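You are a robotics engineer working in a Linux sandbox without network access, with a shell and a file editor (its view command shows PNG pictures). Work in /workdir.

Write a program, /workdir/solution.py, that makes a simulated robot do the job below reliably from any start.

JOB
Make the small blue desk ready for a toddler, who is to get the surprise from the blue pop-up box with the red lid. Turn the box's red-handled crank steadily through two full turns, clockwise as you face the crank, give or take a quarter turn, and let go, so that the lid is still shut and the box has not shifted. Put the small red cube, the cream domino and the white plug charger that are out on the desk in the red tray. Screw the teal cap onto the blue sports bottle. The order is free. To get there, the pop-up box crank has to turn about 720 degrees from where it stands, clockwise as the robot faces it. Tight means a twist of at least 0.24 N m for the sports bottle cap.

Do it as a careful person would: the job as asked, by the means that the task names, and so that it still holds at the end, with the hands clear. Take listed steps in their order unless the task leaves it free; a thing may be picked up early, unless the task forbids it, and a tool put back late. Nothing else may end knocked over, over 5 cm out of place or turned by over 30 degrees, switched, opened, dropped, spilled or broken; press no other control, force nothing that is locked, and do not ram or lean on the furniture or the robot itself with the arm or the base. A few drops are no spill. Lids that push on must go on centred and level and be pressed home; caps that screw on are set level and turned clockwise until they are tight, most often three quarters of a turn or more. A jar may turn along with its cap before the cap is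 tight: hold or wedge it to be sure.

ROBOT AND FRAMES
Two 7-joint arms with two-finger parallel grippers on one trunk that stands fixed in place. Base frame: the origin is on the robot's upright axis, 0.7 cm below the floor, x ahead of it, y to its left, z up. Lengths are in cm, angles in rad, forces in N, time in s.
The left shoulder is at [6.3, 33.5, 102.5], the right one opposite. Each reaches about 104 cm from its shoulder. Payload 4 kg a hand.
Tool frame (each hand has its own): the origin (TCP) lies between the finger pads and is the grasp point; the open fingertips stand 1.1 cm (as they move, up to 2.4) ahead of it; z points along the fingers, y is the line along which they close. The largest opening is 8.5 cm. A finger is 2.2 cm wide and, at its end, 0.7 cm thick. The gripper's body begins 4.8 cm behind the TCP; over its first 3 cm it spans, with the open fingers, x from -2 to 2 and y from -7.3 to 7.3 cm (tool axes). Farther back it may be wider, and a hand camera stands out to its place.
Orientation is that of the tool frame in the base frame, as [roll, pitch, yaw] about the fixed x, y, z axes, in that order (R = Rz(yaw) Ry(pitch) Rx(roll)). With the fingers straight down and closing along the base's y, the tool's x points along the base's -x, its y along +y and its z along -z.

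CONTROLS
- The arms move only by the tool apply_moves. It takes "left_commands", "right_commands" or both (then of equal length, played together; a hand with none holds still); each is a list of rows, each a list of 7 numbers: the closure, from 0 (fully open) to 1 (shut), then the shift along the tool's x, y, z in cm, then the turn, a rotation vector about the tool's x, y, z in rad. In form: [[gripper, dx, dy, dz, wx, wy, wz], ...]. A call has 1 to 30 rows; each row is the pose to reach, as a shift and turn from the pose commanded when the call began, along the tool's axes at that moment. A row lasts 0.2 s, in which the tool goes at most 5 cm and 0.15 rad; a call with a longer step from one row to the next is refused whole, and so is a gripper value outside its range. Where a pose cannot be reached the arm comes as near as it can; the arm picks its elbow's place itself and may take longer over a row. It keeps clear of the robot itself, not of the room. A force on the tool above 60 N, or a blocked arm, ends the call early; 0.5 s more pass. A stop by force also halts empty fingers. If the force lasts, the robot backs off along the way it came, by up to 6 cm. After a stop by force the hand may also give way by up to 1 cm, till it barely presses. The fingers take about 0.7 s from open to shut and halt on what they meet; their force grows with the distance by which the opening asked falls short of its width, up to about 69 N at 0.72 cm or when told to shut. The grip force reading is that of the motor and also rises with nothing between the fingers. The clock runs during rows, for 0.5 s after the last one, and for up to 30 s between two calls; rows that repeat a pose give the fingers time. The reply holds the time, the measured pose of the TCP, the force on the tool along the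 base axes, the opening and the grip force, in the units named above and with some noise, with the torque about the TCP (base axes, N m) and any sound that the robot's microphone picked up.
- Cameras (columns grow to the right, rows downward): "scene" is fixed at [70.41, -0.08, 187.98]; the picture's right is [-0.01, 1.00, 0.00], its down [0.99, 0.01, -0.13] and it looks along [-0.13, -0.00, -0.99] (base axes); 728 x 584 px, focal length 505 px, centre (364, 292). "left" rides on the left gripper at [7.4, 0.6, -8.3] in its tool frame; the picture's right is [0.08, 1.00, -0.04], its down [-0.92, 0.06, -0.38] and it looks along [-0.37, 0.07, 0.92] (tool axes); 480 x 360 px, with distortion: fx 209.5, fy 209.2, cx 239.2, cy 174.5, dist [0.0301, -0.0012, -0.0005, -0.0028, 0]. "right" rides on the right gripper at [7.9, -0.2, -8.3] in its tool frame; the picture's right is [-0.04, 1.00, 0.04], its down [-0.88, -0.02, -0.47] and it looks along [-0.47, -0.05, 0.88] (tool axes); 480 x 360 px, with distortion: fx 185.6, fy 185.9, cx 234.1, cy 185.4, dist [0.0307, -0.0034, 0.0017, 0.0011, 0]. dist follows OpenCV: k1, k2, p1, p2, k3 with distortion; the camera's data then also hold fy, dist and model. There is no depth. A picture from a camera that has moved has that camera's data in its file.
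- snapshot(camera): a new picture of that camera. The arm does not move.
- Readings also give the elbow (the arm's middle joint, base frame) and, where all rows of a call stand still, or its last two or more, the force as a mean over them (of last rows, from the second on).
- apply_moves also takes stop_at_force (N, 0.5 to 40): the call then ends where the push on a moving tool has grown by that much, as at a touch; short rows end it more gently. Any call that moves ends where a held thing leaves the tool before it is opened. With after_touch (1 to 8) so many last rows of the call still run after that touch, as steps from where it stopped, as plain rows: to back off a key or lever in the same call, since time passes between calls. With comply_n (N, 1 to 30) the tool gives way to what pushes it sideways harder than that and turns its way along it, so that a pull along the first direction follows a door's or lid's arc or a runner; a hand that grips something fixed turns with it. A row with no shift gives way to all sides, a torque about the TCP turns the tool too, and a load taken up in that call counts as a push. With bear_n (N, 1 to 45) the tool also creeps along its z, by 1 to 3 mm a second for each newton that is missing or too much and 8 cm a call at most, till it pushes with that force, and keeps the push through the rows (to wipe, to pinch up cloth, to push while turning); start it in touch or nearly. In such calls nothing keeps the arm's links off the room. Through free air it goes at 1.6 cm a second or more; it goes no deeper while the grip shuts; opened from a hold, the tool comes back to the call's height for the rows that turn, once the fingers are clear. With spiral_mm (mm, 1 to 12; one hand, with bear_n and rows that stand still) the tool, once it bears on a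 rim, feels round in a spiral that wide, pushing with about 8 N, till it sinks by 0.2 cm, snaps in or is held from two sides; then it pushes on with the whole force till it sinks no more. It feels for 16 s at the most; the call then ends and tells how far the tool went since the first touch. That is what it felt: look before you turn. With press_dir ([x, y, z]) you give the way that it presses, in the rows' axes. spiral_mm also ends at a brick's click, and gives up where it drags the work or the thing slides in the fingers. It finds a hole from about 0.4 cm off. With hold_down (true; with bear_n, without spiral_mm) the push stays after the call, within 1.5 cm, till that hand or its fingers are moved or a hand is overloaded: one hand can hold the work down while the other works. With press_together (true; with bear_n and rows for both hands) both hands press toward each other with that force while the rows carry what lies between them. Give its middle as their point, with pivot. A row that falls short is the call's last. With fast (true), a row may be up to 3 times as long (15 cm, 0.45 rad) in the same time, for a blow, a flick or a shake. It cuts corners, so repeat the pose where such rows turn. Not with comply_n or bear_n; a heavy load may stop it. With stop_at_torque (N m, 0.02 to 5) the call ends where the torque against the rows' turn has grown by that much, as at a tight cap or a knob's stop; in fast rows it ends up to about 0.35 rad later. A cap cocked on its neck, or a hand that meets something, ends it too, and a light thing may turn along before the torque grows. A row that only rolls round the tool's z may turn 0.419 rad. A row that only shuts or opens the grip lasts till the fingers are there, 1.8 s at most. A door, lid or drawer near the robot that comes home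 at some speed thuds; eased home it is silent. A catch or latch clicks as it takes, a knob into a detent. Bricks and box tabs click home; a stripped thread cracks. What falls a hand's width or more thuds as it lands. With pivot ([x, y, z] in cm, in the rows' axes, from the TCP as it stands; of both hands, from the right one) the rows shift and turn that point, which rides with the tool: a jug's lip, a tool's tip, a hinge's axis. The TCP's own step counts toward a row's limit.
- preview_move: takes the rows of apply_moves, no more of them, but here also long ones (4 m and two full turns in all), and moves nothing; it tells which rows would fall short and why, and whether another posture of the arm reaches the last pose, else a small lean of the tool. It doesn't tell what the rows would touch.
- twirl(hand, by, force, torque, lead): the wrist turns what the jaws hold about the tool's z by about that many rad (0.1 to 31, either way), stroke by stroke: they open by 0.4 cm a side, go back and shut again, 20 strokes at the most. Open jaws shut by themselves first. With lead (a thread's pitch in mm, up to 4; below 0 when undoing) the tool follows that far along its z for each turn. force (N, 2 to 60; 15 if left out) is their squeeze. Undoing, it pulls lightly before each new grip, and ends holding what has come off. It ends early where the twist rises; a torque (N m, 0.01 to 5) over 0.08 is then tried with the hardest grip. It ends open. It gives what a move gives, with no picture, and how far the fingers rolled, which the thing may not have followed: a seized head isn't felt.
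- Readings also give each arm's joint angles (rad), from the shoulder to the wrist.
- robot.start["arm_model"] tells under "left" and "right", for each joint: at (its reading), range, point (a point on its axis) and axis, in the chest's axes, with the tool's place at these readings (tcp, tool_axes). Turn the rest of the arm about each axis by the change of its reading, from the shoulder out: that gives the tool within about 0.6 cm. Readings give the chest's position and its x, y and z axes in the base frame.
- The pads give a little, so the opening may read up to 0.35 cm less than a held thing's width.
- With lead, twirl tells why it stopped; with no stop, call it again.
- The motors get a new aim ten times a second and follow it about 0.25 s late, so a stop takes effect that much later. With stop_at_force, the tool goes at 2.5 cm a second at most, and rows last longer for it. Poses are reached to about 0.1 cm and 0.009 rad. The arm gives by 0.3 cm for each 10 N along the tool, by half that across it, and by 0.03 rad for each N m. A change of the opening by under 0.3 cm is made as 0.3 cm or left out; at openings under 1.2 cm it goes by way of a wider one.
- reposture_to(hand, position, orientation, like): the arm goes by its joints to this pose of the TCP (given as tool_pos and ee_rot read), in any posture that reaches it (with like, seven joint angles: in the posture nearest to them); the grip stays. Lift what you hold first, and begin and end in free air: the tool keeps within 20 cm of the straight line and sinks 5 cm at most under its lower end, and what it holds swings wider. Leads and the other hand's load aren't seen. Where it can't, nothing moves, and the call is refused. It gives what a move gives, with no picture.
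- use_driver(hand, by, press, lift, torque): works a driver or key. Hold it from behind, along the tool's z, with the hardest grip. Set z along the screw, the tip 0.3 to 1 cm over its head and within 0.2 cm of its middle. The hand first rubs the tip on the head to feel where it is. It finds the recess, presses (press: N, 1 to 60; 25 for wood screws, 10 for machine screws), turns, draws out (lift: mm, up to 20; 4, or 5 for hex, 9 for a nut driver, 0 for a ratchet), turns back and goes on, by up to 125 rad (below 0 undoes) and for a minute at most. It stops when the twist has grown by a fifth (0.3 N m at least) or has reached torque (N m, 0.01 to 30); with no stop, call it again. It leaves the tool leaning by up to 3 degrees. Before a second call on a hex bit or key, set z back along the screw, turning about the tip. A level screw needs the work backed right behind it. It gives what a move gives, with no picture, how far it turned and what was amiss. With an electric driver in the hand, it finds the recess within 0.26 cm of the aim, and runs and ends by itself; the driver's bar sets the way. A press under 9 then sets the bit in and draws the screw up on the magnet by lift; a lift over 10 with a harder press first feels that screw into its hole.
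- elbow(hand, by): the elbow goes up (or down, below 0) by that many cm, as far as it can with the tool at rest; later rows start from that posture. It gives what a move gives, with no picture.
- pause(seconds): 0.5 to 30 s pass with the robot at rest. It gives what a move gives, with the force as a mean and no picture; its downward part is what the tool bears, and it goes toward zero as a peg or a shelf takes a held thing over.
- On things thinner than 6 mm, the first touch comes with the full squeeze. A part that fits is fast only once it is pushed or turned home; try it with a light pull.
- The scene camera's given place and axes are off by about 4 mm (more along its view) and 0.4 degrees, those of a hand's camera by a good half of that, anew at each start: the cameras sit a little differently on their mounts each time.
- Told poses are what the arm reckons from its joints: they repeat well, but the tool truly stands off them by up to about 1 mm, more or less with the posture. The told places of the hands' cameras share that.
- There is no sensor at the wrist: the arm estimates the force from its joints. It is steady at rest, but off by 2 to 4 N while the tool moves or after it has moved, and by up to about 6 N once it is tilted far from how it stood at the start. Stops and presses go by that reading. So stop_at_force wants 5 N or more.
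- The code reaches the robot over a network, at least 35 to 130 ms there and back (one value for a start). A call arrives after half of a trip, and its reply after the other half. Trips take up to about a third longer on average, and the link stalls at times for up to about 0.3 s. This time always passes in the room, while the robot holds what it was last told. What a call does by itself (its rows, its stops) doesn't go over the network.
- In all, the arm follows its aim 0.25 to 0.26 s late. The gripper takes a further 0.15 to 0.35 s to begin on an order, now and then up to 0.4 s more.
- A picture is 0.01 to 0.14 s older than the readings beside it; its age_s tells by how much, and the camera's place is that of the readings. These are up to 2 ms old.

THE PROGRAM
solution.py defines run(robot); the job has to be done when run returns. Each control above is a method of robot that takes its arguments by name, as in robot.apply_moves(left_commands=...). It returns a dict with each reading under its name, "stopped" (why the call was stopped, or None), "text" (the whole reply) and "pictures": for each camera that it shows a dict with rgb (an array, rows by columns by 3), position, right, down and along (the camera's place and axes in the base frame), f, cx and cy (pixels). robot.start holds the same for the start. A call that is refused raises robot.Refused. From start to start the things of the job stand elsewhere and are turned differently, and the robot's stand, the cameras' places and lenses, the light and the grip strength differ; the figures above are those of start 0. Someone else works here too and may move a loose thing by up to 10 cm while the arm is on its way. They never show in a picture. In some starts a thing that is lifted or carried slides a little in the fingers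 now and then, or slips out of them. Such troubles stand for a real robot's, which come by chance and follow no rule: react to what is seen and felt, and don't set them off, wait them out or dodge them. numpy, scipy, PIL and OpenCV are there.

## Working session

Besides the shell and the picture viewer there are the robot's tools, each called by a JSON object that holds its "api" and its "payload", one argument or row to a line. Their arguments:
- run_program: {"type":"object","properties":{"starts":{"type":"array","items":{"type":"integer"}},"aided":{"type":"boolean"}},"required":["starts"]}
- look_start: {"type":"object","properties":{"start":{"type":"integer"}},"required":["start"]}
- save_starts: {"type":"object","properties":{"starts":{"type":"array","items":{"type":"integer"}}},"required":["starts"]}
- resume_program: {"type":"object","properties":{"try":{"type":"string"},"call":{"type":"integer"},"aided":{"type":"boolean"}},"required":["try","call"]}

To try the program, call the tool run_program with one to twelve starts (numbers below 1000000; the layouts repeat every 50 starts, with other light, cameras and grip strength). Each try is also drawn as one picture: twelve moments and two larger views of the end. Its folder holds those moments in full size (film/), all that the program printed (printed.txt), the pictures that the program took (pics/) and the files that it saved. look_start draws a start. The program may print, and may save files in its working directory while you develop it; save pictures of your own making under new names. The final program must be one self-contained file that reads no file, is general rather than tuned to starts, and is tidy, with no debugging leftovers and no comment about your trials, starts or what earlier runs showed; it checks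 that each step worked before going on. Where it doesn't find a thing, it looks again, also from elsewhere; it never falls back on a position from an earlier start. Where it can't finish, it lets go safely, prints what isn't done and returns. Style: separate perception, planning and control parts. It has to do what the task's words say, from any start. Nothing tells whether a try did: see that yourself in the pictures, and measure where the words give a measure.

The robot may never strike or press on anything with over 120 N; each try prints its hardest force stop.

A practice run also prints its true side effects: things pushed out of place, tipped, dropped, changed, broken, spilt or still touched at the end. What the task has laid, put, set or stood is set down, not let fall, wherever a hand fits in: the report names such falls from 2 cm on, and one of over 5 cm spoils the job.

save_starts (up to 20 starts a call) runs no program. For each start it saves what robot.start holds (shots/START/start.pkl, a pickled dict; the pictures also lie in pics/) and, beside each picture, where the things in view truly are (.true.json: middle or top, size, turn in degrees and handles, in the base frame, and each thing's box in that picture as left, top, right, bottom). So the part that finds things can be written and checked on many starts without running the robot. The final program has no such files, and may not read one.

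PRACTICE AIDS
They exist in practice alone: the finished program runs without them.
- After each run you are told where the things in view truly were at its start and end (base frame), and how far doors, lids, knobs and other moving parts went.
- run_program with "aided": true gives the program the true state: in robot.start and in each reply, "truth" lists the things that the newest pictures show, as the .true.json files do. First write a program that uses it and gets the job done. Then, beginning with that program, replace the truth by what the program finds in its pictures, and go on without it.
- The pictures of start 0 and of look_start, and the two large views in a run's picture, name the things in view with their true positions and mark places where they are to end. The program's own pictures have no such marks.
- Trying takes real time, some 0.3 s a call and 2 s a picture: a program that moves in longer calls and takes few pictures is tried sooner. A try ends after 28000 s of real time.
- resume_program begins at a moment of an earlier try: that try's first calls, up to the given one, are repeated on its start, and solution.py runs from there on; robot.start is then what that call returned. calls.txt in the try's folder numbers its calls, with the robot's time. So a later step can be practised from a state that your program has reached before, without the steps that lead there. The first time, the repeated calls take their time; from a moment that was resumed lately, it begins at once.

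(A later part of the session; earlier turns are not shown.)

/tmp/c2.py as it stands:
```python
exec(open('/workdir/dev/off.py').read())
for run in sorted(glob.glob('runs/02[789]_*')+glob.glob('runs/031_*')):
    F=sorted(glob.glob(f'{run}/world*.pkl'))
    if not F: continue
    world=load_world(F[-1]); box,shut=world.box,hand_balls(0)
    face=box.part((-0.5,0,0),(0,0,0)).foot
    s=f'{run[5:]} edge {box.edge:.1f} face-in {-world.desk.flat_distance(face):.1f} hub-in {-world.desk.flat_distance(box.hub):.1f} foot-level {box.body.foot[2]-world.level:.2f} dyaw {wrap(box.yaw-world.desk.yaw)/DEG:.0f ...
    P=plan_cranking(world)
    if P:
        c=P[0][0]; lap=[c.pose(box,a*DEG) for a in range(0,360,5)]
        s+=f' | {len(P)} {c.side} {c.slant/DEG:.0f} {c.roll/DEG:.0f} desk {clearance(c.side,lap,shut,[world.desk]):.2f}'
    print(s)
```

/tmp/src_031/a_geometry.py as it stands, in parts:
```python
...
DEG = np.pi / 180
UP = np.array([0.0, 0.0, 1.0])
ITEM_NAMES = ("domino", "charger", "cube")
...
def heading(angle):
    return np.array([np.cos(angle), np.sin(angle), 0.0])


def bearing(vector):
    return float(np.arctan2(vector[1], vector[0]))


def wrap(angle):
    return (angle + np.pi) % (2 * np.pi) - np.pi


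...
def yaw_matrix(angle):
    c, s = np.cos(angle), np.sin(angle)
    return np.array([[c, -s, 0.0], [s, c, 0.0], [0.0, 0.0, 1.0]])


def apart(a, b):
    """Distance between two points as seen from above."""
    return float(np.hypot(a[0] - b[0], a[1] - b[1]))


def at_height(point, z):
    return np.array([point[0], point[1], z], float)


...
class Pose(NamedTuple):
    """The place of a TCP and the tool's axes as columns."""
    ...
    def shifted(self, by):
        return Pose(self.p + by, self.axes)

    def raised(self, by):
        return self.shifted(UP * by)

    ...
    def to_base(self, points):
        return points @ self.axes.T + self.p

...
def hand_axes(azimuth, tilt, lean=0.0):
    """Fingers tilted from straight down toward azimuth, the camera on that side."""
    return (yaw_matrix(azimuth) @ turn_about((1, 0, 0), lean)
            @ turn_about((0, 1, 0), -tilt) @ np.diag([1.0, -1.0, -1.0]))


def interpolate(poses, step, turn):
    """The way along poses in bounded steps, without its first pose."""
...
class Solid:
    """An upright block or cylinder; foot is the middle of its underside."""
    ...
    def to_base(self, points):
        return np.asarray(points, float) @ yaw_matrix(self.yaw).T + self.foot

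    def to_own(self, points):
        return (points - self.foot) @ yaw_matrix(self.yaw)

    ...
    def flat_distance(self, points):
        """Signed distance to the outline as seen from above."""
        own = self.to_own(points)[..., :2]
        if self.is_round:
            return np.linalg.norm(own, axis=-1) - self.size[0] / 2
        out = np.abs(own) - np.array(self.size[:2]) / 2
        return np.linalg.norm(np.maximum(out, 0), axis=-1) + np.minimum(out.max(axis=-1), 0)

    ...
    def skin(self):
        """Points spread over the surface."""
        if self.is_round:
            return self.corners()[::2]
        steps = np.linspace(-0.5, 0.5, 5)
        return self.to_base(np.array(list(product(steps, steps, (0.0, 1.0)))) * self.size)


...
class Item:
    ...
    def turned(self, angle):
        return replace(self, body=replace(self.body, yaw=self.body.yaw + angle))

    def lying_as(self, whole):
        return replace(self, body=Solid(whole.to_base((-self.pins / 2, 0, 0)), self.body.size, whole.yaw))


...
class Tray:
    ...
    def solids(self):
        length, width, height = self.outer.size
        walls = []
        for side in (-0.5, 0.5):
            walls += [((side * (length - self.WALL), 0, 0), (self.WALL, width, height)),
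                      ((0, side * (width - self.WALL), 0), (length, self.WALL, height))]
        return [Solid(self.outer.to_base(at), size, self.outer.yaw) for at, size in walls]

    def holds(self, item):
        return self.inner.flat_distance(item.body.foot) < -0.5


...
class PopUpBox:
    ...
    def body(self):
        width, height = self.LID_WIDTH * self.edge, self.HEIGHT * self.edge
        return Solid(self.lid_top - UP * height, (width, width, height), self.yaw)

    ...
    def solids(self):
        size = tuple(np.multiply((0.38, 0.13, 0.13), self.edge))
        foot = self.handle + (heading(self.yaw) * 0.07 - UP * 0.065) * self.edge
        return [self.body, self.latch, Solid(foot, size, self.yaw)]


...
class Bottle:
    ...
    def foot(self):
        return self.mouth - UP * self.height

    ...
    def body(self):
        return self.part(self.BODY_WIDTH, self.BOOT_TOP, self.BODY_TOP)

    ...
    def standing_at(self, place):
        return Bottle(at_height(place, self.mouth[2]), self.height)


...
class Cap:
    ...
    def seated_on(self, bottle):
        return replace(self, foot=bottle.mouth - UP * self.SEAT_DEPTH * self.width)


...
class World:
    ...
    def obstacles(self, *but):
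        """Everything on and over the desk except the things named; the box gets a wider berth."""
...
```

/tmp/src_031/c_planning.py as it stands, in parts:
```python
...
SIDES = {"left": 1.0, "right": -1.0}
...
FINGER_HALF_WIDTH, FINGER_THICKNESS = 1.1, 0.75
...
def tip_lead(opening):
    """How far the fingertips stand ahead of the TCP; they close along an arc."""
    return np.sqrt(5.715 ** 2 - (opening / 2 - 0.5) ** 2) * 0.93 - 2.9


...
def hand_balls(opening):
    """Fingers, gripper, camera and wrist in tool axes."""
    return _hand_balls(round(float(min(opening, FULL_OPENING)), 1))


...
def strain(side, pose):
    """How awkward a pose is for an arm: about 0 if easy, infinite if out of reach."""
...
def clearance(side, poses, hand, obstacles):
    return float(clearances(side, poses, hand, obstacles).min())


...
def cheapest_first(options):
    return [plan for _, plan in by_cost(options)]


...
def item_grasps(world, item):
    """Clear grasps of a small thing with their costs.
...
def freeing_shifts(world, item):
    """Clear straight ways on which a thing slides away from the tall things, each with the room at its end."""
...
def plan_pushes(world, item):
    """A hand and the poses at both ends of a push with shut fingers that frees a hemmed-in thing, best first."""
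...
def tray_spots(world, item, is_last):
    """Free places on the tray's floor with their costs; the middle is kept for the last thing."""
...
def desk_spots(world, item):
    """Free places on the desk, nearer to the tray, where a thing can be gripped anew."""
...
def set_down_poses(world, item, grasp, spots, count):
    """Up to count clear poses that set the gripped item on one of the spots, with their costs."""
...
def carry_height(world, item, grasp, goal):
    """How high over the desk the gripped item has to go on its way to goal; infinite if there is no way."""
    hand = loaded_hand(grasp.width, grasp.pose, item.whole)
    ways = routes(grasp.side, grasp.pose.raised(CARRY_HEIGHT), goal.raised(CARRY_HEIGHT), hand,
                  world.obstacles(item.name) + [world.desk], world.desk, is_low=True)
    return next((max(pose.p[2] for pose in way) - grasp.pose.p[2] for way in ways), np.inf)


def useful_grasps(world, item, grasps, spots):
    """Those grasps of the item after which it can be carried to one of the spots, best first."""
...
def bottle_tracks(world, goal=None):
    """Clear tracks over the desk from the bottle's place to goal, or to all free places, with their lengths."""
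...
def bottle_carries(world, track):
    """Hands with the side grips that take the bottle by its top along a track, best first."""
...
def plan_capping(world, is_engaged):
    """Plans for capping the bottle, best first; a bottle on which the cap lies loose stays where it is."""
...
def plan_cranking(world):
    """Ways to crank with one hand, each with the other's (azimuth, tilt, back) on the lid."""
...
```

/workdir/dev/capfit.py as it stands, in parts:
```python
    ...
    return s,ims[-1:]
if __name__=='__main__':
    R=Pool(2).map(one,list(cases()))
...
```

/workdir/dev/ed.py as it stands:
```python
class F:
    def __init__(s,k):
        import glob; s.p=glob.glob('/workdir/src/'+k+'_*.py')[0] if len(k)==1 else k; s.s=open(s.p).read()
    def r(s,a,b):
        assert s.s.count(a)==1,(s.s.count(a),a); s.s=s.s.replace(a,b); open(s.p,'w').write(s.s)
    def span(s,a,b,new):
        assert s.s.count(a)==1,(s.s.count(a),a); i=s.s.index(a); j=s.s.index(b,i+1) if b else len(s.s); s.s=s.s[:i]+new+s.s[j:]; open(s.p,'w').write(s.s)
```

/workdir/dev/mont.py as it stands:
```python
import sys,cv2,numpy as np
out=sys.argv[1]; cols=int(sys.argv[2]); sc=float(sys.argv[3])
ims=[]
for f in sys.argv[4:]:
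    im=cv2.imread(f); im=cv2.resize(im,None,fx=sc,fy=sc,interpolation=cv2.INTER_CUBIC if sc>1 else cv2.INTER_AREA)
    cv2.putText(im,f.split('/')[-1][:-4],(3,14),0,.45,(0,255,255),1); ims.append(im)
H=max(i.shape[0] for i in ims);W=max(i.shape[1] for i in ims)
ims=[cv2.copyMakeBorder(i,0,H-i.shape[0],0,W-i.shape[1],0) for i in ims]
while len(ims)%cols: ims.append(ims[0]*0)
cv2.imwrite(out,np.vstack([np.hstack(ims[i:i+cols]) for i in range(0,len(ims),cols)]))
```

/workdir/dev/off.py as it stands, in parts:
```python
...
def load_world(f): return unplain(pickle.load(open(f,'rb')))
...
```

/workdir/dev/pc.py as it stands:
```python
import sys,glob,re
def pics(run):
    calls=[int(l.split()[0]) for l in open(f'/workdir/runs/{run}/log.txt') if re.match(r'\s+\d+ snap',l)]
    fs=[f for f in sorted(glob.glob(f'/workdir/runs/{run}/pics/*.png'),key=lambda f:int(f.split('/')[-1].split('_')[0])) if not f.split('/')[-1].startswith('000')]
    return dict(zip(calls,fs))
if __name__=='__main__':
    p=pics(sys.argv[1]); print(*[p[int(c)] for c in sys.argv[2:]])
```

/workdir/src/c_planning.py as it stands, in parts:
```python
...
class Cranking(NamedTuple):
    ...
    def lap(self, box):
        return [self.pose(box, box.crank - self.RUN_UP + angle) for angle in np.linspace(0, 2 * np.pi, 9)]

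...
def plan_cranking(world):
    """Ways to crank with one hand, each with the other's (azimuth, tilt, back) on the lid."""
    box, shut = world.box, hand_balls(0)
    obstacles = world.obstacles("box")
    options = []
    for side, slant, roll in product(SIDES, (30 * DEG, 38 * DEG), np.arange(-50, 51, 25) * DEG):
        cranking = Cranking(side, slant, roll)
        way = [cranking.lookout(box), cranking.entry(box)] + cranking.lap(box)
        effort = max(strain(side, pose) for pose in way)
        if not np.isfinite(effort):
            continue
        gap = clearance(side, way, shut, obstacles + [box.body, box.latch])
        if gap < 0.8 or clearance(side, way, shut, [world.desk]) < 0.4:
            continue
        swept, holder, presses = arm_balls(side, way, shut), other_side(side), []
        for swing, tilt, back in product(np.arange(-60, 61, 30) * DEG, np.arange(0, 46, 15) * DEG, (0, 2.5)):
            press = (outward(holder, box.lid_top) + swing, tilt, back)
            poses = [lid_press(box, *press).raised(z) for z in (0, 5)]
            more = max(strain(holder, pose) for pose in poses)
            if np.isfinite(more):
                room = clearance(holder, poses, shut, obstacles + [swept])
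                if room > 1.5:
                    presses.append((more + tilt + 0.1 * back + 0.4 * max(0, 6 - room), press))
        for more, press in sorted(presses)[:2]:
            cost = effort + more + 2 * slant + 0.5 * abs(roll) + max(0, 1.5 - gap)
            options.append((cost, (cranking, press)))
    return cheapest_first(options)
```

```bash
cd /workdir && python3 - <<'E'
exec(open('/workdir/dev/ed.py').read())
e=F('c')
e.r('''    obstacles = world.obstacles("box")
    options = []
    for side, slant, roll in product(SIDES, (30 * DEG, 38 * DEG), np.arange(-50, 51, 25) * DEG):
''','''    obstacles = world.obstacles("box")
    under_box = replace(world.desk, size=(*world.desk.size[:2], box.body.foot[2]))
    options = []
    for side, slant, roll in product(SIDES, (30 * DEG, 38 * DEG), np.linspace(-62.5, 62.5, 11) * DEG):
''')
e.r('''        if gap < 0.8 or clearance(side, way, shut, [world.desk]) < 0.4:
            continue
''','''        over_desk = clearance(side, way, shut, [under_box])
        if gap < 0.8 or over_desk < 0:
            continue
''')
e.r('''0.5 * abs(roll) + max(0, 1.5 - gap)''','''0.5 * abs(roll) + max(0, 1.5 - gap) + 2 * max(0, 0.5 - over_desk)''')
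e.r('''np.linspace(0, 2 * np.pi, 9)]''','''np.linspace(0, 2 * np.pi, 17)]''')
E
python3 /tmp/c2.py | sed 's/edge.*at//' ; grep -nE "preview|!!|REFUSED|SHORT" runs/031_start31/log.txt | cut -c1-260; grep -h "robot's body" runs/0[23]*/log.txt | wc -l;  grep -l "robot's body" runs/0[23]*/log.txt
```

```text
027_start102  [ 58.53 -22.63  75.67] | 28 left 30 -38 desk 0.72
027_start103  [55.49 -1.67 68.37] | 36 left 30 38 desk 0.35
027_start106  [64.01 12.8  67.15] | 38 right 30 50 desk 1.07
027_start108  [ 58.46 -19.71  76.82] | 24 left 30 -38 desk 0.78
027_start113  [ 61.93 -30.45  77.97] | 10 left 38 -63 desk 1.31
027_start114  [ 57.56 -27.25  67.99] | 22 left 30 -50 desk 0.86
027_start115  [ 62.92 -24.38  74.08] | 16 left 30 -63 desk 0.54
028_start110  [59.71  0.4  67.41] | 30 right 30 -38 desk 0.28
028_start111  [ 62.54 -22.91  74.99] | 22 left 30 -50 desk 0.51
028_start112  [58.51  4.83 67.  ] | 34 left 30 50 desk 1.26
028_start114  [ 57.56 -27.3   67.93] | 22 left 30 -50 desk 0.80
028_start115  [ 62.79 -24.44  74.08] | 16 left 30 -63 desk 0.56
028_start117  [65.29 -7.75 66.87] | 48 left 30 -38 desk -0.24
028_start118  [ 53.09 -33.4   76.13] | 8 left 38 -63 desk 1.37
028_start150  [60.55 -1.15 76.39] | 36 right 30 -25 desk 0.17
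028_start166  [59.21 -9.53 67.63] | 32 left 30 -38 desk 0.72
029_start118  [ 53.03 -33.35  76.31] | 8 left 38 -63 desk 1.49
029_start151  [60.71 18.26 67.18] | 30 right 30 38 desk 0.71
029_start20  [ 60.89 -20.33  68.32] | 26 left 30 -50 desk 0.66
029_start21  [ 62.15 -17.71  69.88] | 30 left 30 -38 desk 0.57
029_start22  [ 60.68 -28.8   69.71] | 36 left 30 -38 desk 0.65
029_start23  [62.94 -3.94 68.44] | 40 right 30 -50 desk 1.03
029_start24  [57.07  5.94 67.05] | 32 left 30 38 desk 1.08
029_start25  [ 47.66 -36.92  76.13] | 24 left 30 -38 desk 0.63
029_start26  [ 64.18 -16.95  65.62] | 28 left 30 -50 desk 0.55
029_start27  [ 59.99 -17.19  70.21] | 30 left 30 -50 desk 1.30
031_start28  [64.05  3.92 67.96] | 44 left 30 50 desk 1.58
031_start29  [59.04  3.01 69.6 ] | 42 right 30 -38 desk 0.61
031_start30  [64.97 -1.42 68.65] | 56 left 30 38 desk 0.87
031_start31  [59.18 -4.77 76.79] | 34 left 30 0 desk 0.32
031_start32  [ 60.7  -12.37  67.42] | 34 left 30 -50 desk 0.44
031_start33  [ 61.57 -17.42  65.85] | 28 left 30 -50 desk 0.22
031_start34  [65.46 -6.88 68.64] | 42 left 30 -50 desk 0.35
031_start35  [ 56.51 -12.92  68.69] | 32 left 30 -38 desk -0.25
031_start36  [ 57.47 -24.42  70.83] | 20 left 30 -63 desk 1.08
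031_start37  [ 64.92 -20.55  77.14] | 20 left 30 -50 desk 0.98
114:    101 preview left hand would fall short: row 1, 2, 3 (row 1: the arm would meet the robot's body; short by 9.1 cm and 0.0 rad; another posture of the arm reaches the last pose)
117:    105 preview left hand would fall short: row 1, 2, 3 (row 1: the arm would meet the robot's body; short by 9.1 cm and 0.0 rad; another posture of the arm reaches the last pose)
118:!! 105 _pick_cap there is no clear way for the left hand
124:!! 111 attempt there is no clear way for the left hand
141:    128 preview left hand would fall short: row 1, 2, 3 (row 1: the arm would meet the robot's body; short by 7.9 cm and 0.0 rad; another posture of the arm reaches the last pose)
144:    132 preview left hand would fall short: row 1, 2, 3 (row 1: the arm would meet the robot's body; short by 7.9 cm and 0.0 rad; another posture of the arm reaches the last pose)
145:!! 132 _pick_cap there is no clear way for the left hand
152:!! 139 attempt there is no clear way for the left hand
9
runs/024_start0/log.txt
runs/028_start118/log.txt
runs/031_start31/log.txt
```

```bash
cd /workdir && sed -n 100,185p runs/031_start31/log.txt | cut -c1-230; grep -B3 -A3 "robot's body" runs/024_start0/log.txt runs/028_start118/log.txt | cut -c1-250
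```

```text
    88 snap scene view<look_round<stand_back
    89 snap left view<look_round<stand_back
    90 snap right view<look_round<stand_back
# 90 look_round 6.4s ['charger', 'cube', 'domino'] tray True bottle True cap True capped False missing 0
    91 R _try_reposture<reposture<travel<reach_round_ t 167.3 [62.0, -24.43, 118.64] F [-1.0, -0.1, 0.8] Tz 0.01 0.22 w 8.53 0.1 J -0.3 0.2 -0.1 2.1 1.1 -1.0 -0.7 E 143 
    93 R move<_try_travel<travel<reach_round_bottle t 169.4 [61.99, -27.48, 95.68] F [-1.4, 0.0, 0.7] Tz -0.01 0.26 w 8.53 0.0 J -0.3 0.9 0.0 2.3 1.0 -1.5 -0.0 E 129 
    94 snap right view<reach_round_bottle<reach_round_bottle<_
    95 R move<reach_round_bottle<reach_round_bottle<_ t 170.8 [64.02, -26.03, 95.67] F [-2.4, 2.2, -0.4] Tz -0.31 0.25 w 8.53 0.0  
    96 snap right view<reach_round_bottle<reach_round_bottle<_
    97 R move<reach_round_bottle<reach_round_bottle<_ t 173.5 [69.34, -22.47, 95.73] F [-1.9, 0.4, -0.7] Tz -0.08 0.26 w 8.53 0.0  
# 97 reach_round az 33 tilt 86 1 
    98 R grip<_holding_bottle<__enter__<enter_context t 175.4 [69.37, -22.48, 95.74] F [-2.5, 1.3, -0.8] Tz -0.22 0.26 w 7.31 52.2  
    99 R pressing_down<__enter__<_holding_bottle<__en t 177.6 [69.38, -22.47, 95.74] F [-4.8, 0.2, 11.8] Tz -0.37 0.28 w 7.31 52.7  
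    100 L _try_reposture<reposture<travel<_pick_cap t 180.3 [54.97, 15.54, 118.69] F [-1.5, -0.2, -0.1] Tz -0.22 0.25 w 8.53 0.1 J 0.1 -0.1 -0.0 2.0 -1.0 0.4 1.2 E 144 
    101 preview left hand would fall short: row 1, 2, 3 (row 1: the arm would meet the robot's body; short by 9.1 cm and 0.0 rad; another posture of the arm reaches the last pose)
    103 L move<_try_travel<travel<_pick_cap t 185.4 [54.95, 15.58, 118.7] F [-1.5, -0.3, -0.3] Tz -0.29 0.22 w 8.53 0.1 J 0.1 -0.1 -0.0 2.0 -1.0 0.4 1.2 E 144 
    104 L _try_reposture<reposture<travel<_pick_cap t 186.1 [54.95, 15.59, 118.7] F [-1.5, -0.3, -0.3] Tz -0.25 0.23 w 8.53 0.0 J 0.1 -0.1 -0.0 2.0 -1.0 0.4 1.2 E 144 
    105 preview left hand would fall short: row 1, 2, 3 (row 1: the arm would meet the robot's body; short by 9.1 cm and 0.0 rad; another posture of the arm reaches the last pose)
!! 105 _pick_cap there is no clear way for the left hand
    106 R pressing_down<__exit__<_holding_bottle<__exi t 191.5 [69.33, -22.5, 95.87] F [-1.7, 0.2, -1.7] Tz -0.09 0.23 w 7.31 52.6  
    107 R open_to<_holding_bottle<__exit__<__exit__ t 192.6 [69.34, -22.45, 96.01] F [-1.2, 0.6, -1.0] Tz -0.28 0.23 w 8.53 0.0  
    108 R move<_holding_bottle<__exit__<__exit__ t 195.0 [61.93, -27.48, 95.95] F [-1.2, 0.8, -0.9] Tz -0.14 0.21 w 8.53 0.1  
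    110 R move<_try_travel<rest<_holding_bottle t 197.2 [61.95, -24.46, 118.65] F [-1.7, 0.5, -2.6] Tz -0.2 0.2 w 8.53 0.2 J -0.3 0.2 -0.1 2.1 1.1 -1.0 -0.7 E 143 
    111 R _try_reposture<reposture<rest<_holding_bottl t 205.8 [37.95, -32.03, 116.98] F [-0.3, -1.1, -2.2] Tz 0.14 0.26 w 8.53 0.0 J -0.7 -0.4 0.0 2.1 -0.9 1.2 1.5 E 141 
!! 111 attempt there is no clear way for the left hand
    113 L move<_try_travel<rest<stand_back t 206.6 [55.06, 15.47, 118.57] F [-2.1, -0.5, 1.2] Tz 0.11 0.25 w 8.53 0.1 J 0.1 -0.1 -0.0 2.0 -1.0 0.4 1.2 E 144 
    114 L _try_reposture<reposture<rest<stand_back t 209.3 [38.0, 27.99, 116.99] F [0.0, -1.7, 0.9] Tz 0.11 0.4 w 8.53 0.1 J -0.5 -0.5 0.0 2.2 -0.9 1.1 1.3 E 140 
    115 snap scene view<look_round<stand_back
    116 snap left view<look_round<stand_back
    117 snap right view<look_round<stand_back
# 117 look_round 6.2s ['charger', 'cube', 'domino'] tray True bottle True cap True capped False missing 0
    118 R _try_reposture<reposture<travel<reach_round_ t 229.8 [62.01, -24.42, 118.65] F [-1.6, -0.2, 1.3] Tz 0.1 0.28 w 8.53 0.1 J -0.3 0.2 -0.0 2.1 1.1 -1.0 -0.7 E 143 
    120 R move<_try_travel<travel<reach_round_bottle t 231.9 [61.84, -27.66, 95.7] F [-2.5, 1.5, -1.1] Tz -0.28 0.32 w 8.53 0.1 J -0.4 0.9 0.0 2.3 1.0 -1.5 -0.0 E 129 
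    121 snap right view<reach_round_bottle<reach_round_bottle<_
    122 R move<reach_round_bottle<reach_round_bottle<_ t 233.3 [63.94, -26.02, 95.67] F [-1.3, -0.7, 0.6] Tz 0.09 0.32 w 8.53 0.1  
    123 snap right view<reach_round_bottle<reach_round_bottle<_
    124 R move<reach_round_bottle<reach_round_bottle<_ t 236.0 [69.34, -22.44, 95.65] F [-3.3, 0.1, 1.4] Tz -0.16 0.32 w 8.53 0.0  
# 124 reach_round az 33 tilt 86 1 
    125 R grip<_holding_bottle<__enter__<enter_context t 237.9 [69.32, -22.46, 95.64] F [-3.3, 0.0, 1.5] Tz -0.15 0.32 w 7.28 53.2  
    126 R pressing_down<__enter__<_holding_bottle<__en t 240.1 [69.32, -22.45, 95.64] F [-5.1, -0.9, 11.7] Tz -0.1 0.31 w 7.28 53.1  
    127 L _try_reposture<reposture<travel<_pick_cap t 242.8 [54.99, 15.57, 118.67] F [-3.2, 0.2, 1.2] Tz -0.06 0.22 w 8.53 0.1 J 0.1 -0.1 -0.0 2.0 -1.0 0.4 1.2 E 144 
    128 preview left hand would fall short: row 1, 2, 3 (row 1: the arm would meet the robot's body; short by 7.9 cm and 0.0 rad; another posture of the arm reaches the last pose)
    130 L move<_try_travel<travel<_pick_cap t 247.9 [54.97, 15.58, 118.69] F [-3.4, 0.4, 1.2] Tz -0.06 0.21 w 8.53 0.0 J 0.1 -0.1 -0.0 2.0 -1.0 0.4 1.2 E 144 
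    131 L _try_reposture<reposture<travel<_pick_cap t 248.7 [54.97, 15.58, 118.69] F [-3.4, 0.4, 1.2] Tz -0.07 0.22 w 8.53 0.0 J 0.1 -0.1 -0.0 2.0 -1.0 0.4 1.2 E 144 
    132 preview left hand would fall short: row 1, 2, 3 (row 1: the arm would meet the robot's body; short by 7.9 cm and 0.0 rad; another posture of the arm reaches the last pose)
!! 132 _pick_cap there is no clear way for the left hand
    133 R pressing_down<__exit__<_holding_bottle<__exi t 254.1 [69.33, -22.44, 96.1] F [-1.0, 1.1, -1.7] Tz -0.14 0.22 w 7.28 53.3  
    134 R feel<lower_to<_holding_bottle t 255.0 [69.34, -22.44, 95.71] F [-2.7, 0.9, -0.7] Tz -0.22 0.22 w 7.28 52.5  
    135 R open_to<_holding_bottle<__exit__<__exit__ t 256.2 [69.34, -22.43, 95.73] F [-2.3, 0.8, 1.6] Tz -0.29 0.22 w 8.47 0.1  
    136 R move<_holding_bottle<__exit__<__exit__ t 258.8 [61.75, -27.48, 95.75] F [-2.1, 2.1, 0.4] Tz -0.38 0.21 w 8.47 0.1  
    138 R move<_try_travel<rest<_holding_bottle t 260.8 [62.18, -24.44, 118.69] F [-1.0, 0.4, -1.3] Tz 0.08 0.34 w 8.47 0.0 J -0.3 0.2 -0.0 2.1 1.1 -1.0 -0.7 E 143 
    139 R _try_reposture<reposture<rest<_holding_bottl t 268.3 [37.99, -32.03, 116.94] F [-1.1, -1.1, -1.3] Tz 0.1 0.36 w 8.47 0.0 J -0.7 -0.4 0.0 2.1 -0.9 1.2 1.5 E 141 
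!! 139 attempt there is no clear way for the left hand
    141 L move<_try_travel<rest<stand_back t 269.1 [55.0, 15.57, 118.68] F [-2.2, -1.8, 0.9] Tz 0.1 0.35 w 8.53 0.0 J 0.1 -0.1 -0.0 2.0 -1.0 0.4 1.2 E 144 
    142 L _try_reposture<reposture<rest<stand_back t 271.8 [38.02, 27.99, 116.98] F [0.9, -1.7, 2.3] Tz -0.01 0.14 w 8.53 0.1 J -0.5 -0.5 0.0 2.2 -0.9 1.1 1.3 E 140 
    143 snap scene view<look_round<stand_back
    144 snap left view<look_round<stand_back
    145 snap right view<look_round<stand_back
# 145 look_round 6.1s ['charger', 'cube', 'domino'] tray True bottle True cap True capped False missing 0
    146 L _try_reposture<reposture<travel<reach_round_ t 290.7 [55.06, 15.56, 118.66] F [0.1, -3.0, 1.4] Tz 0.19 0.27 w 8.53 0.0 J -0.3 0.3 -0.0 1.9 1.7 -1.3 -1.0 E 142 
    148 L move<_try_travel<travel<reach_round_bottle t 294.5 [65.54, -14.45, 95.82] F [-0.8, -2.8, 1.5] Tz 0.22 0.34 w 8.53 0.1 J 0.3 0.9 -0.2 1.6 1.0 -0.8 -0.4 E 128 
    149 snap left view<reach_round_bottle<reach_round_bottle<_
    150 L move<reach_round_bottle<reach_round_bottle<_ t 296.7 [66.18, -16.65, 95.56] F [-0.3, -2.1, 1.5] Tz 0.21 0.27 w 8.53 0.0  
    151 snap left view<reach_round_bottle<reach_round_bottle<_
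    152 L move<reach_round_bottle<reach_round_bottle<_ t 299.4 [68.8, -22.7, 95.5] F [-1.4, -1.6, 2.7] Tz 0.22 0.35 w 8.53 0.1  
# 152 reach_round az -65 tilt 76 1 
    153 L grip<_holding_bottle<__enter__<enter_context t 301.1 [68.81, -22.65, 95.5] F [-1.3, -1.6, 2.7] Tz 0.21 0.35 w 7.34 53.4  
    154 L pressing_down<__enter__<_holding_bottle<__en t 303.2 [68.84, -22.65, 95.51] F [-1.7, 0.7, 11.8] Tz 0.22 0.27 w 7.34 53.7  
    155 R _try_reposture<reposture<travel<_pick_cap t 310.2 [62.02, -44.41, 126.62] F [-1.2, 1.2, -0.7] Tz 0.0 0.16 w 8.47 0.1 J 0.0 0.3 0.0 1.0 0.4 1.4 -0.7 E 142 
    157 R move<_try_travel<travel<_pick_cap t 313.6 [52.48, -23.44, 85.48] F [-0.4, 0.6, -0.1] Tz -0.02 0.2 w 8.47 0.3 J 0.6 0.6 0.1 2.0 1.0 0.6 -2.2 E 137 
    158 snap right view<_pick_cap<_holding_cap<__enter__
    159 R move<settle<_pick_cap t 314.5 [52.31, -23.52, 85.5] F [-0.6, 0.2, -0.3] Tz 0.05 0.19 w 8.47 0.0  
    160 R feel<_pick_cap t 318.1 [54.97, -25.88, 78.92] F [-1.9, 1.0, -0.3] Tz -0.04 0.21 w 8.47 0.0  
    161 R grip<_pick_cap<_holding_cap t 320.0 [55.0, -25.85, 78.94] F [-2.3, 1.8, 0.2] Tz 0.13 0.19 w 6.8 52.9  
# 161 _pick_cap (no truth)
    162 R move<_holding_cap<__enter__<enter_context t 321.3 [55.07, -25.89, 82.91] F [-1.6, 1.6, -1.3] Tz 0.04 0.19 w 6.8 52.9  
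    164 R move<_try_travel<travel<_holding_cap t 326.4 [63.14, -33.58, 106.94] F [-1.0, -0.7, -0.6] Tz -0.15 0.2 w 6.8 52.5 J -0.8 1.1 -1.7 1.0 0.7 1.6 1.0 E 120 
    165 R raise_elbow<_try_travel<travel<_holding_cap< t 329.9 [63.13, -33.61, 106.96] F [-1.1, -0.2, 0.4] Tz -0.06 0.17 w 6.8 52.9 J -0.5 0.7 -0.3 1.0 -0.4 1.5 1.7 E 135 
    167 R move<_try_travel<travel<_aim_cap t 330.8 [62.8, -33.58, 107.01] F [-0.3, -0.8, 0.8] Tz 0.01 0.15 w 6.8 53.0 J -0.5 0.7 -0.3 1.0 -0.4 1.5 1.7 E 135 
    168 snap right view<_aim_cap<_set_cap
    170 R move<_try_travel<travel<_aim_cap t 332.2 [70.64, -34.88, 106.95] F [-1.2, -0.8, 1.2] Tz -0.03 0.23 w 6.8 53.0 J -0.4 0.9 -0.3 0.5 -0.4 1.7 1.5 E 127 
    171 snap right view<_aim_cap<_set_cap
# 171 _aim_cap (no truth)
    172 R move<_engage t 334.7 [68.99, -23.13, 106.82] F [-0.8, -0.4, 0.7] Tz 0.01 0.24 w 6.8 53.4  
    173 R move<settle<_engage t 335.5 [68.96, -23.08, 106.25] F [-1.3, 0.0, 1.4] Tz -0.13 0.26 w 6.8 53.4  
    174 R move<settle<_engage t 336.2 [68.96, -23.18, 106.49] F [-0.6, -1.7, 1.4] Tz 0.01 0.27 w 6.8 53.0  
runs/024_start0/log.txt-    126 R grip<_holding_bottle<__enter__<enter_context t 277.9 [82.96, -18.82, 90.32] F [-0.4, 1.4, -2.2] Tz -0.3 0.26 w 7.48 67.1  
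runs/024_start0/log.txt-    127 R pressing_down<__enter__<_holding_bottle<__en t 280.0 [83.21, -18.73, 90.32] F [-0.5, 1.4, 13.5] Tz -0.33 0.27 w 7.48 66.8  
runs/024_start0/log.txt-    128 L reposture<travel<_pick_cap<_holding_cap t 283.1 [55.01, 16.89, 118.34] F [-2.6, 0.5, 1.4] Tz -0.45 0.41 w 8.53 0.1 J 0.2 -0.1 0.0 2.0 -0.9 0.3 1.1 E 144 
runs/024_start0/log.txt:    129 preview left hand would fall short: row 1, 2, 3 (row 1: the arm would meet the robot's body; short by 5.9 cm and 0.0 rad; another posture of the arm reaches the last pose)
runs/024_start0/log.txt-    131 L move<_try_travel<travel<_pick_cap t 290.0 [54.36, -20.12, 84.9] F [-2.6, 0.5, 2.5] Tz -0.29 0.43 w 8.53 0.0 J 0.8 1.0 -0.3 1.7 2.3 0.9 -2.5 E 127 
runs/024_start0/log.txt-    132 snap left view<_pick_cap<_holding_cap<__enter__
runs/024_start0/log.txt-    133 L move<settle<_pick_cap t 290.9 [54.44, -20.06, 84.9] F [-3.3, -0.1, 3.4] Tz -0.09 0.4 w 8.53 0.1  
--
runs/024_start0/log.txt-    159 R grip<_holding_bottle<__enter__<enter_context t 361.1 [83.12, -18.79, 90.43] F [-0.7, 0.6, -2.1] Tz -0.29 0.18 w 7.48 68.1  
runs/024_start0/log.txt-    160 R pressing_down<__enter__<_holding_bottle<__en t 363.2 [83.29, -18.72, 90.42] F [-2.5, -0.7, 10.4] Tz -0.09 0.19 w 7.48 68.1  
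runs/024_start0/log.txt-    161 L reposture<travel<_pick_cap<_holding_cap t 366.3 [54.99, 16.89, 118.36] F [-2.0, -0.4, 2.2] Tz -0.14 0.32 w 8.53 0.0 J 0.1 -0.1 -0.0 2.0 -1.0 0.4 1.1 E 144 
runs/024_start0/log.txt:    162 preview left hand would fall short: row 1, 2, 3 (row 1: the arm would meet the robot's body; short by 7.2 cm and 0.0 rad; another posture of the arm reaches the last pose)
runs/024_start0/log.txt-    164 L move<_try_travel<travel<_pick_cap t 373.1 [53.64, -19.98, 84.93] F [-2.4, -0.4, 3.2] Tz -0.24 0.39 w 8.53 0.0 J 0.8 0.9 -0.4 1.8 2.3 0.9 -2.5 E 127 
runs/024_start0/log.txt-    165 snap left view<_pick_cap<_holding_cap<__enter__
runs/024_start0/log.txt-    166 L move<settle<_pick_cap t 373.9 [53.61, -19.7, 84.94] F [-2.1, -0.5, 2.3] Tz -0.17 0.47 w 8.53 0.1  
--
runs/028_start118/log.txt-    291 R _try_reposture<reposture<travel t 533.5 [34.97, -33.29, 117.71] F [-0.2, 0.4, -2.5] Tz -0.15 0.42 w 0.0 69.0 J -0.2 -0.1 -0.2 1.5 -0.0 1.7 0.0 E 144 
runs/028_start118/log.txt-    293 R move<_try_travel<travel t 535.9 [53.17, -33.46, 97.55] F [-1.0, 0.2, -0.9] Tz -0.05 0.46 w 0.0 68.6 J -0.1 0.5 -0.1 1.5 0.1 1.2 -0.0 E 140 
runs/028_start118/log.txt-    294 L _try_reposture<reposture<travel t 538.8 [55.09, 6.74, 125.63] F [-3.2, 0.3, 0.6] Tz -0.12 0.28 w 0.0 72.0 J 0.3 -0.1 -0.0 1.8 -1.0 0.4 0.1 E 144 
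runs/028_start118/log.txt:    295 preview left hand would fall short: row 1 (row 1: the arm would meet the robot's body; short by 8.3 cm and 0.0 rad; another posture of the arm reaches the last pose)
runs/028_start118/log.txt:    296 preview left hand would fall short: row 2 (row 2: the arm would meet the robot's body; short by 8.3 cm and 0.0 rad; another posture of the arm reaches the last pose)
runs/028_start118/log.txt:    297 preview left hand would fall short: row 2 (row 2: the arm would meet the robot's body; short by 9.4 cm and 0.0 rad; another posture of the arm reaches the last pose)
runs/028_start118/log.txt-    299 L move<_try_travel<travel t 546.2 [33.17, -30.71, 88.97] F [-2.7, -0.2, 0.6] Tz -0.15 0.45 w 0.0 71.2 J 1.6 0.9 0.2 1.8 -1.1 -0.7 -0.7 E 128 
runs/028_start118/log.txt-    300 snap left view
runs/028_start118/log.txt-    301 snap right view
```

```bash
cd /workdir && cat > /tmp/p1.py <<'E'
exec(open('/workdir/dev/off.py').read())
import collections
world=load_world('runs/031_start30/world058.pkl'); item=world.items['cube']; print(item,world.box, world.box.body.to_own(item.body.foot))
obstacles, whole, shut = world.obstacles(item.name), item.whole, hand_balls(0)
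S=list(freeing_shifts(world,item)); print([(round(bearing(s)/DEG),round(np.linalg.norm(s))) for s,r in S])
C=collections.Counter(); near=[]
for (shift, room), side, swing,tilt,spin in product(S, SIDES, range(-135, 136, 15), (0, 15, 30, 45, 56, 66), (0, -90, 90,-45,45)):
        axes=hand_axes(world.box.yaw + swing * DEG, tilt * DEG) @ yaw_matrix(spin * DEG)
        along = shift / np.linalg.norm(shift)
        behind = np.abs(whole.to_own(whole.foot + along)) @ whole.size / 2 + 1.8
        tip = whole.foot - along * behind + UP * (0.25 + np.abs(axes[2, :2]) @ (FINGER_HALF_WIDTH, FINGER_THICKNESS))
        start = Pose(tip - axes[:, 2] * tip_lead(0), axes)
        end = start.shifted(shift + 0.9 * along)
        way = [start.raised(5), start, end, end.raised(5)]
        effort = max(strain(side, pose) for pose in way) if np.isfinite(strain(side, start)) else np.inf
        if not np.isfinite(effort): C['reach']+=1; continue
        g=[clearance(side,[start],shut,obstacles),clearance(side,[start],shut,[world.desk]),clearance(side,[start],shut,[whole]),clearance(side, way[:1] + interpolate(way, 2.5, 1.0), shut, obstacles)]
        near.append((min(g),np.array(g),side,swing,tilt,spin,round(bearing(shift)/DEG),round(np.linalg.norm(shift)),round(effort,1)))
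for n in sorted(near,key=lambda n:-n[0])[:25]: print(n[1:])
E
python3 /tmp/p1.py; python3 dev/pc.py 031_start30 56
```

```text
Item(name='cube', body=Solid(foot=array([75.89,  1.55, 68.19]), size=(np.float64(2.945798178202021), np.float64(2.945798178202021), np.float64(2.945798178202021)), yaw=np.float64(3.0697149935961434), is_round=False), pins=0.0) PopUpBox(lid_top=array([64.84, -1.53, 81.38]), edge=np.float64(12.27683105389281), yaw=np.float64(-0.09914738349820931), crank=np.float64(0.026829734196488087)) [10.69  4.15 -0.43]
[(-6, 3), (-6, 6), (-6, 10), (17, 3), (17, 6), (17, 10), (39, 3), (39, 6), (39, 10), (62, 3), (62, 6), (62, 10), (84, 3), (84, 6), (84, 10), (107, 6), (107, 10), (-96, 10), (-73, 6), (-73, 10), (-51, 3), (-51, 6), (-51, 10), (-28, 3), (-28, 6), (-28, 10)]
(array([-0.12,  0.3 ,  1.26, -0.12]), 'left', -75, 66, 0, -51, 3, np.float64(0.4))
(array([-0.12,  0.3 ,  1.26, -0.12]), 'left', -75, 66, 0, -51, 6, np.float64(0.9))
(array([-0.12,  0.39,  1.28, -0.12]), 'left', -75, 56, -90, -51, 3, np.float64(0.2))
(array([-0.12,  0.39,  1.28, -0.12]), 'left', -75, 56, 90, -51, 3, np.float64(0.3))
(array([-0.12,  0.39,  1.28, -0.12]), 'left', -75, 56, -90, -51, 6, np.float64(0.7))
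(array([-0.12,  0.39,  1.28, -0.12]), 'left', -75, 56, -90, -51, 10, np.float64(1.3))
(array([ 0.17,  0.32,  1.12, -0.12]), 'left', -75, 56, 0, -51, 3, np.float64(0.3))
(array([-0.14,  0.47,  1.13, -0.14]), 'left', -75, 56, -45, -51, 3, np.float64(0.3))
(array([-0.15,  0.39,  1.2 , -0.15]), 'left', -75, 45, -90, -51, 3, np.float64(0.2))
(array([-0.15,  0.39,  1.2 , -0.15]), 'left', -75, 45, -90, -51, 6, np.float64(0.7))
(array([-0.15,  0.36,  1.27, -0.15]), 'left', -75, 66, -45, -51, 3, np.float64(0.4))
(array([-0.15,  0.36,  1.27, -0.15]), 'left', -75, 66, -45, -51, 6, np.float64(0.9))
(array([-0.16,  0.36,  1.51, -0.16]), 'left', -75, 66, 45, -51, 3, np.float64(0.3))
(array([-0.16,  0.36,  1.51, -0.16]), 'left', -75, 66, 45, -51, 6, np.float64(0.8))
(array([-0.27,  0.39,  1.49, -0.27]), 'left', -60, 56, -90, -51, 3, np.float64(0.3))
(array([ 0.17,  0.32,  1.12, -0.41]), 'left', -75, 56, 0, -51, 6, np.float64(0.9))
(array([-0.14,  0.47,  1.45, -0.44]), 'left', -75, 56, 45, -51, 3, np.float64(0.2))
(array([ 0.18,  0.32,  0.98, -0.56]), 'left', -75, 45, 0, -51, 3, np.float64(0.7))
(array([-0.14,  0.47,  1.13, -0.58]), 'left', -75, 56, -45, -51, 10, np.float64(1.4))
(array([-0.14,  0.47,  1.13, -0.62]), 'left', -75, 56, -45, -51, 6, np.float64(0.7))
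(array([-0.15,  0.39,  1.2 , -0.63]), 'left', -75, 45, 90, -51, 3, np.float64(0.3))
(array([ 0.17,  0.32,  1.12, -0.67]), 'left', -75, 56, 0, -51, 10, np.float64(1.7))
(array([ 0.12,  0.36,  1.51, -0.67]), 'left', -75, 66, 45, -73, 6, np.float64(0.6))
(array([-0.12,  0.39,  1.28, -0.74]), 'left', -75, 56, 90, -51, 6, np.float64(0.7))
(array([ 1.24,  0.39,  1.6 , -0.75]), 'left', -75, 56, -90, -73, 6, np.float64(0.4))
/workdir/runs/031_start30/pics/069_scene.png
```

```bash
cd /workdir && cat >> /tmp/p1.py <<'E'
for o in obstacles: print(world.box.body.to_own(o.foot),np.array(o.size))
E
python3 /tmp/p1.py | tail -18; python3 dev/mont.py v/s30.png 2 1.3 runs/031_start30/pics/069_scene.png runs/031_start30/pics/070_left.png
```

```text
(array([ 1.24,  0.39,  1.6 , -0.75]), 'left', -75, 56, -90, -73, 6, np.float64(0.4))
[ 46.59   6.47 -68.62] [ 20.   216.77 200.  ]
[40.94  6.47 42.01] [ 20.   216.77 200.  ]
[21.95 27.83 -0.43] [19.   13.    4.05]
[29.45 27.84 -0.43] [ 4.  19.  17.8]
[ 0.   0.  -0.6] [13.85 13.85 13.97]
[-0.    7.   11.55] [4.02 2.92 1.94]
[-8.35 -0.09  8.55] [5.87 2.8  2.8 ]
[-10.14  14.75  -0.43] [0.45 9.8  2.35]
[-1.01 17.45 -0.43] [17.05  0.45  2.35]
[ 1.42 26.66 -0.43] [0.45 9.8  2.35]
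[-7.71 23.96 -0.43] [17.05  0.45  2.35]
[ 29.55 -17.68  -0.43] [7.1  7.1  7.32]
[ 29.55 -17.68   6.89] [ 6.41  6.41 13.28]
[ 29.55 -17.68  20.17] [4.76 4.76 2.29]
[ -3.07 -19.08  -0.41] [6.97 6.97 4.81]
[-7.7  17.52 -0.03] [5.89 3.41 2.28]
[-1.39 23.83 -0.03] [4.52 2.26 0.75]
```

View /workdir/runs/031_start30/pics/069_scene.png

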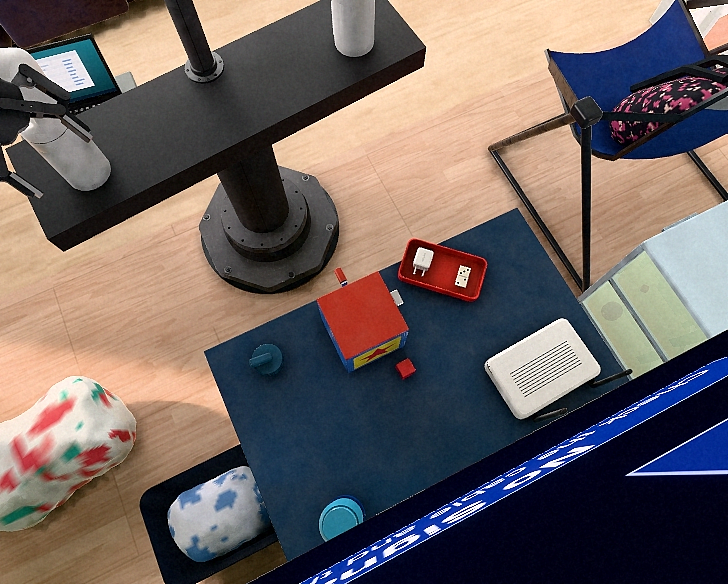

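```bash
cd /workdir && cat > dev/mc3.py <<'E'
exec(open('/workdir/dev/off.py').read())
from multiprocessing import Pool
F=[f for f in sorted(glob.glob('worlds2/*.pkl')) if len(load_world(f).items)==3]
def make(k):
    rng=np.random.default_rng(k); w=load_world(F[k%len(F)]); w.missing=frozenset()
    old=w.box.body; u=w.box.edge/12.3
    yaw=rng.uniform(-7,7)*DEG; p=np.array([rng.uniform(55,66),0,0])
    p=p+np.array([0,rng.uniform(-33,20) if rng.random()<.6 else rng.uniform(-28,0),0])
    if rng.random()<.03: yaw=rng.choice([-45,45,-30,30])*DEG; p=yaw_matrix(yaw)@np.array([rng.uniform(55,65),rng.uniform(-15,15),0])
    new=Solid(at_height(p,old.foot[2]),old.size,yaw); T=lambda q:new.to_base(old.to_own(q)); dy=yaw-old.yaw
    w.box.lid_top=T(w.box.lid_top); w.box.yaw=yaw; w.cap.foot=T(w.cap.foot); w.cap.yaw+=dy; w.box.crank=rng.uniform(-.5,.5)
    for s in [w.desk]+w.clutter: s.foot=T(s.foot); s.yaw+=dy
    obs=[w.box.body,w.box.solids()[2],w.clutter[0]]+w.cap.solids()
    def place(size,x,y,rnd=False,inside=-.3,any_p=.02,move=.12):
        anyw=rng.random()<any_p; mv=rng.random()<move
        while True:
            q=(rng.uniform(-10,34),rng.uniform(-30,42)) if anyw else (rng.uniform(*x),rng.uniform(*y))
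            foot=at_height(new.to_base((q[0]*u,q[1]*u,0)),w.level)+mv*heading(rng.uniform(0,6.3))*rng.uniform(3,10)
            s=Solid(foot,size,rng.uniform(0,6.28),rnd)
            if min(min(o.flat_distance(s.skin()).min(),s.flat_distance(o.skin()).min()) for o in obs)>1.15 and w.desk.flat_distance(s.skin()).max()<inside: obs.append(s); return s
    w.tray=Tray(place(w.tray.outer.size,(-7,8),(14,30),inside=3,any_p=.03))
    r=w.bottle.height*.31; w.bottle=w.bottle.standing_at(place((r,r,20),(5,32),(-28,-3),True).foot)
    for n,x,y in (('domino',(-8,13),(10,42)),('charger',(-8,10),(10,42)),('cube',(-6,29),(-10,19))):
        w.items[n]=w.items[n].lying_as(place(w.items[n].whole.size,x,y))
    return w
def stow(w,n):
    hist=''
    for _ in range(5):
        it=w.items[n]; G=item_grasps(w,it)
        last=sum(not w.tray.holds(e) for e in w.items.values())<2
        for tag,spots in (('T',lambda i:tray_spots(w,i,last)),('d',lambda i:desk_spots(w,i))):
            g=useful_grasps(w,it,G,spots(it))
            if g:
                it=it.turned(g[0].skew); o=cheapest_first(set_down_poses(w,it,g[0],spots(it),6))
                o=next((e for e in o if np.isfinite(carry_height(w,it,g[0],e[0]))),None)
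                if o is None: return hist+'?'
                w.items[n]=it.lying_as(o[1]); hist+=tag; break
        else:
            P=plan_pushes(w,it)
            if not P: return hist+'X%d'%len(G)
            side,a,b=P[0][:3]; d=at_height(b.p-a.p,0); d=d-.9*d/np.linalg.norm(d)
            w.items[n]=replace(it,body=replace(it.body,foot=it.body.foot+d)); hist+='p'
        if hist[-1]=='T': return hist
    return hist+'L'
def one(k):
    w=make(k); out=[]; own=lambda p:'%.1f,%.1f'%tuple(w.box.body.to_own(p)[:2]); head='%d box %.0f,%.0f y%.0f e%.1f'%(k,*w.box.body.foot[:2],w.box.yaw/DEG,w.box.edge)
    if 'i' in sys.argv[2]:
      for n in ITEM_NAMES:
        t=time.time(); it=w.items[n]; h=stow(w,n)
        out.append((n,h,time.time()-t,f'{head} {n} {h} own {own(it.body.foot)} yaw {wrap(it.body.yaw-w.box.yaw)/DEG:.0f} at {it.body.foot[:2].round()} gaps box %.1f tray %.1f router %.1f bottle %.1f'%tuple(o.flat_distance(it.whole.skin()).min() for o in (w.box.body,w.tray.outer,w.clutter[0],w.bottle.solids()[0]))+' tray '+own(w.tray.outer.foot)))
    else: w.items={}
    if 'c' in sys.argv[2]:
        t=time.time(); P=plan_capping(w,False); h='X' if not P else P[0].side+('+carry' if apart(P[0].place,w.bottle.foot)>1 else '')+'+first'*P[0].is_cap_first+'T'
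        if P and 'carry' in h:
            m=replace(w); m.bottle=w.bottle.standing_at(P[0].place); m.cap=m.cap.seated_on(m.bottle)
            if not [c for _,tr in bottle_tracks(m,w.bottle.foot) for c in bottle_carries(m,tr)]: h='backX'
        out.append(('cap',h,time.time()-t,f'{head} cap {h} bottle {own(w.bottle.foot)} at {w.bottle.foot[:2].round()} cap {own(w.cap.foot)} tray {own(w.tray.outer.foot)}'))
    if 'w' in sys.argv[2]:
        t=time.time(); P=plan_cranking(w); out.append(('crank','T' if P else 'X',time.time()-t,f'{head} crank bottle {own(w.bottle.foot)} tray {own(w.tray.outer.foot)}'))
    for o in out:
        if o[1][-1]!='T': print(o[3],flush=True)
    return out
if __name__=='__main__':
    R=sum(Pool(2).map(one,eval(sys.argv[1]),1),[])
    import collections; print(sorted(collections.Counter(r[:2] for r in R).items())); print({n:(round(np.mean([r[2] for r in R if r[0]==n]),1),round(max(r[2] for r in R if r[0]==n),1)) for n in set(r[0] for r in R)})
E
export OMP_NUM_THREADS=1 OPENBLAS_NUM_THREADS=1; time timeout 570 python3 dev/mc3.py 'range(120)' icw
```

```text
18 box 63,-29 y-1 e11.9 cube dddddL own 16.3,0.8 yaw -37 at [ 79. -28.] gaps box 8.2 tray 12.0 router 14.5 bottle 10.1 tray 0.1,15.4
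27 box 58,-16 y3 e12.2 cube dddddL own 25.6,12.7 yaw -6 at [83. -2.] gaps box 18.4 tray 11.0 router 4.1 bottle 33.1 tray 29.8,-8.2
45 box 61,-5 y1 e13.6 cube X0 own 10.8,4.2 yaw 52 at [72. -1.] gaps box 1.4 tray 12.7 router 15.4 bottle 9.2 tray -1.0,27.4
59 box 64,-13 y1 e12.2 cube dddddL own 27.5,6.1 yaw 23 at [91. -6.] gaps box 19.2 tray 2.2 router 10.7 bottle 25.2 tray 17.7,-0.5
59 box 64,-13 y1 e12.2 cap X bottle 4.4,-14.0 at [ 69. -27.] cap -3.1,-18.8 tray 17.7,-0.5
62 box 63,-20 y2 e11.9 cube dddddL own 21.9,13.7 yaw -68 at [85. -6.] gaps box 16.1 tray 10.5 router 3.1 bottle 29.9 tray 5.2,17.2
78 box 65,11 y-1 e14.1 cube X0 own 12.5,2.0 yaw -14 at [78. 13.] gaps box 3.1 tray 14.5 router 17.9 bottle 1.2 tray 2.0,28.4
real	9m30.013s
user	0m0.318s
sys	0m0.071s
```

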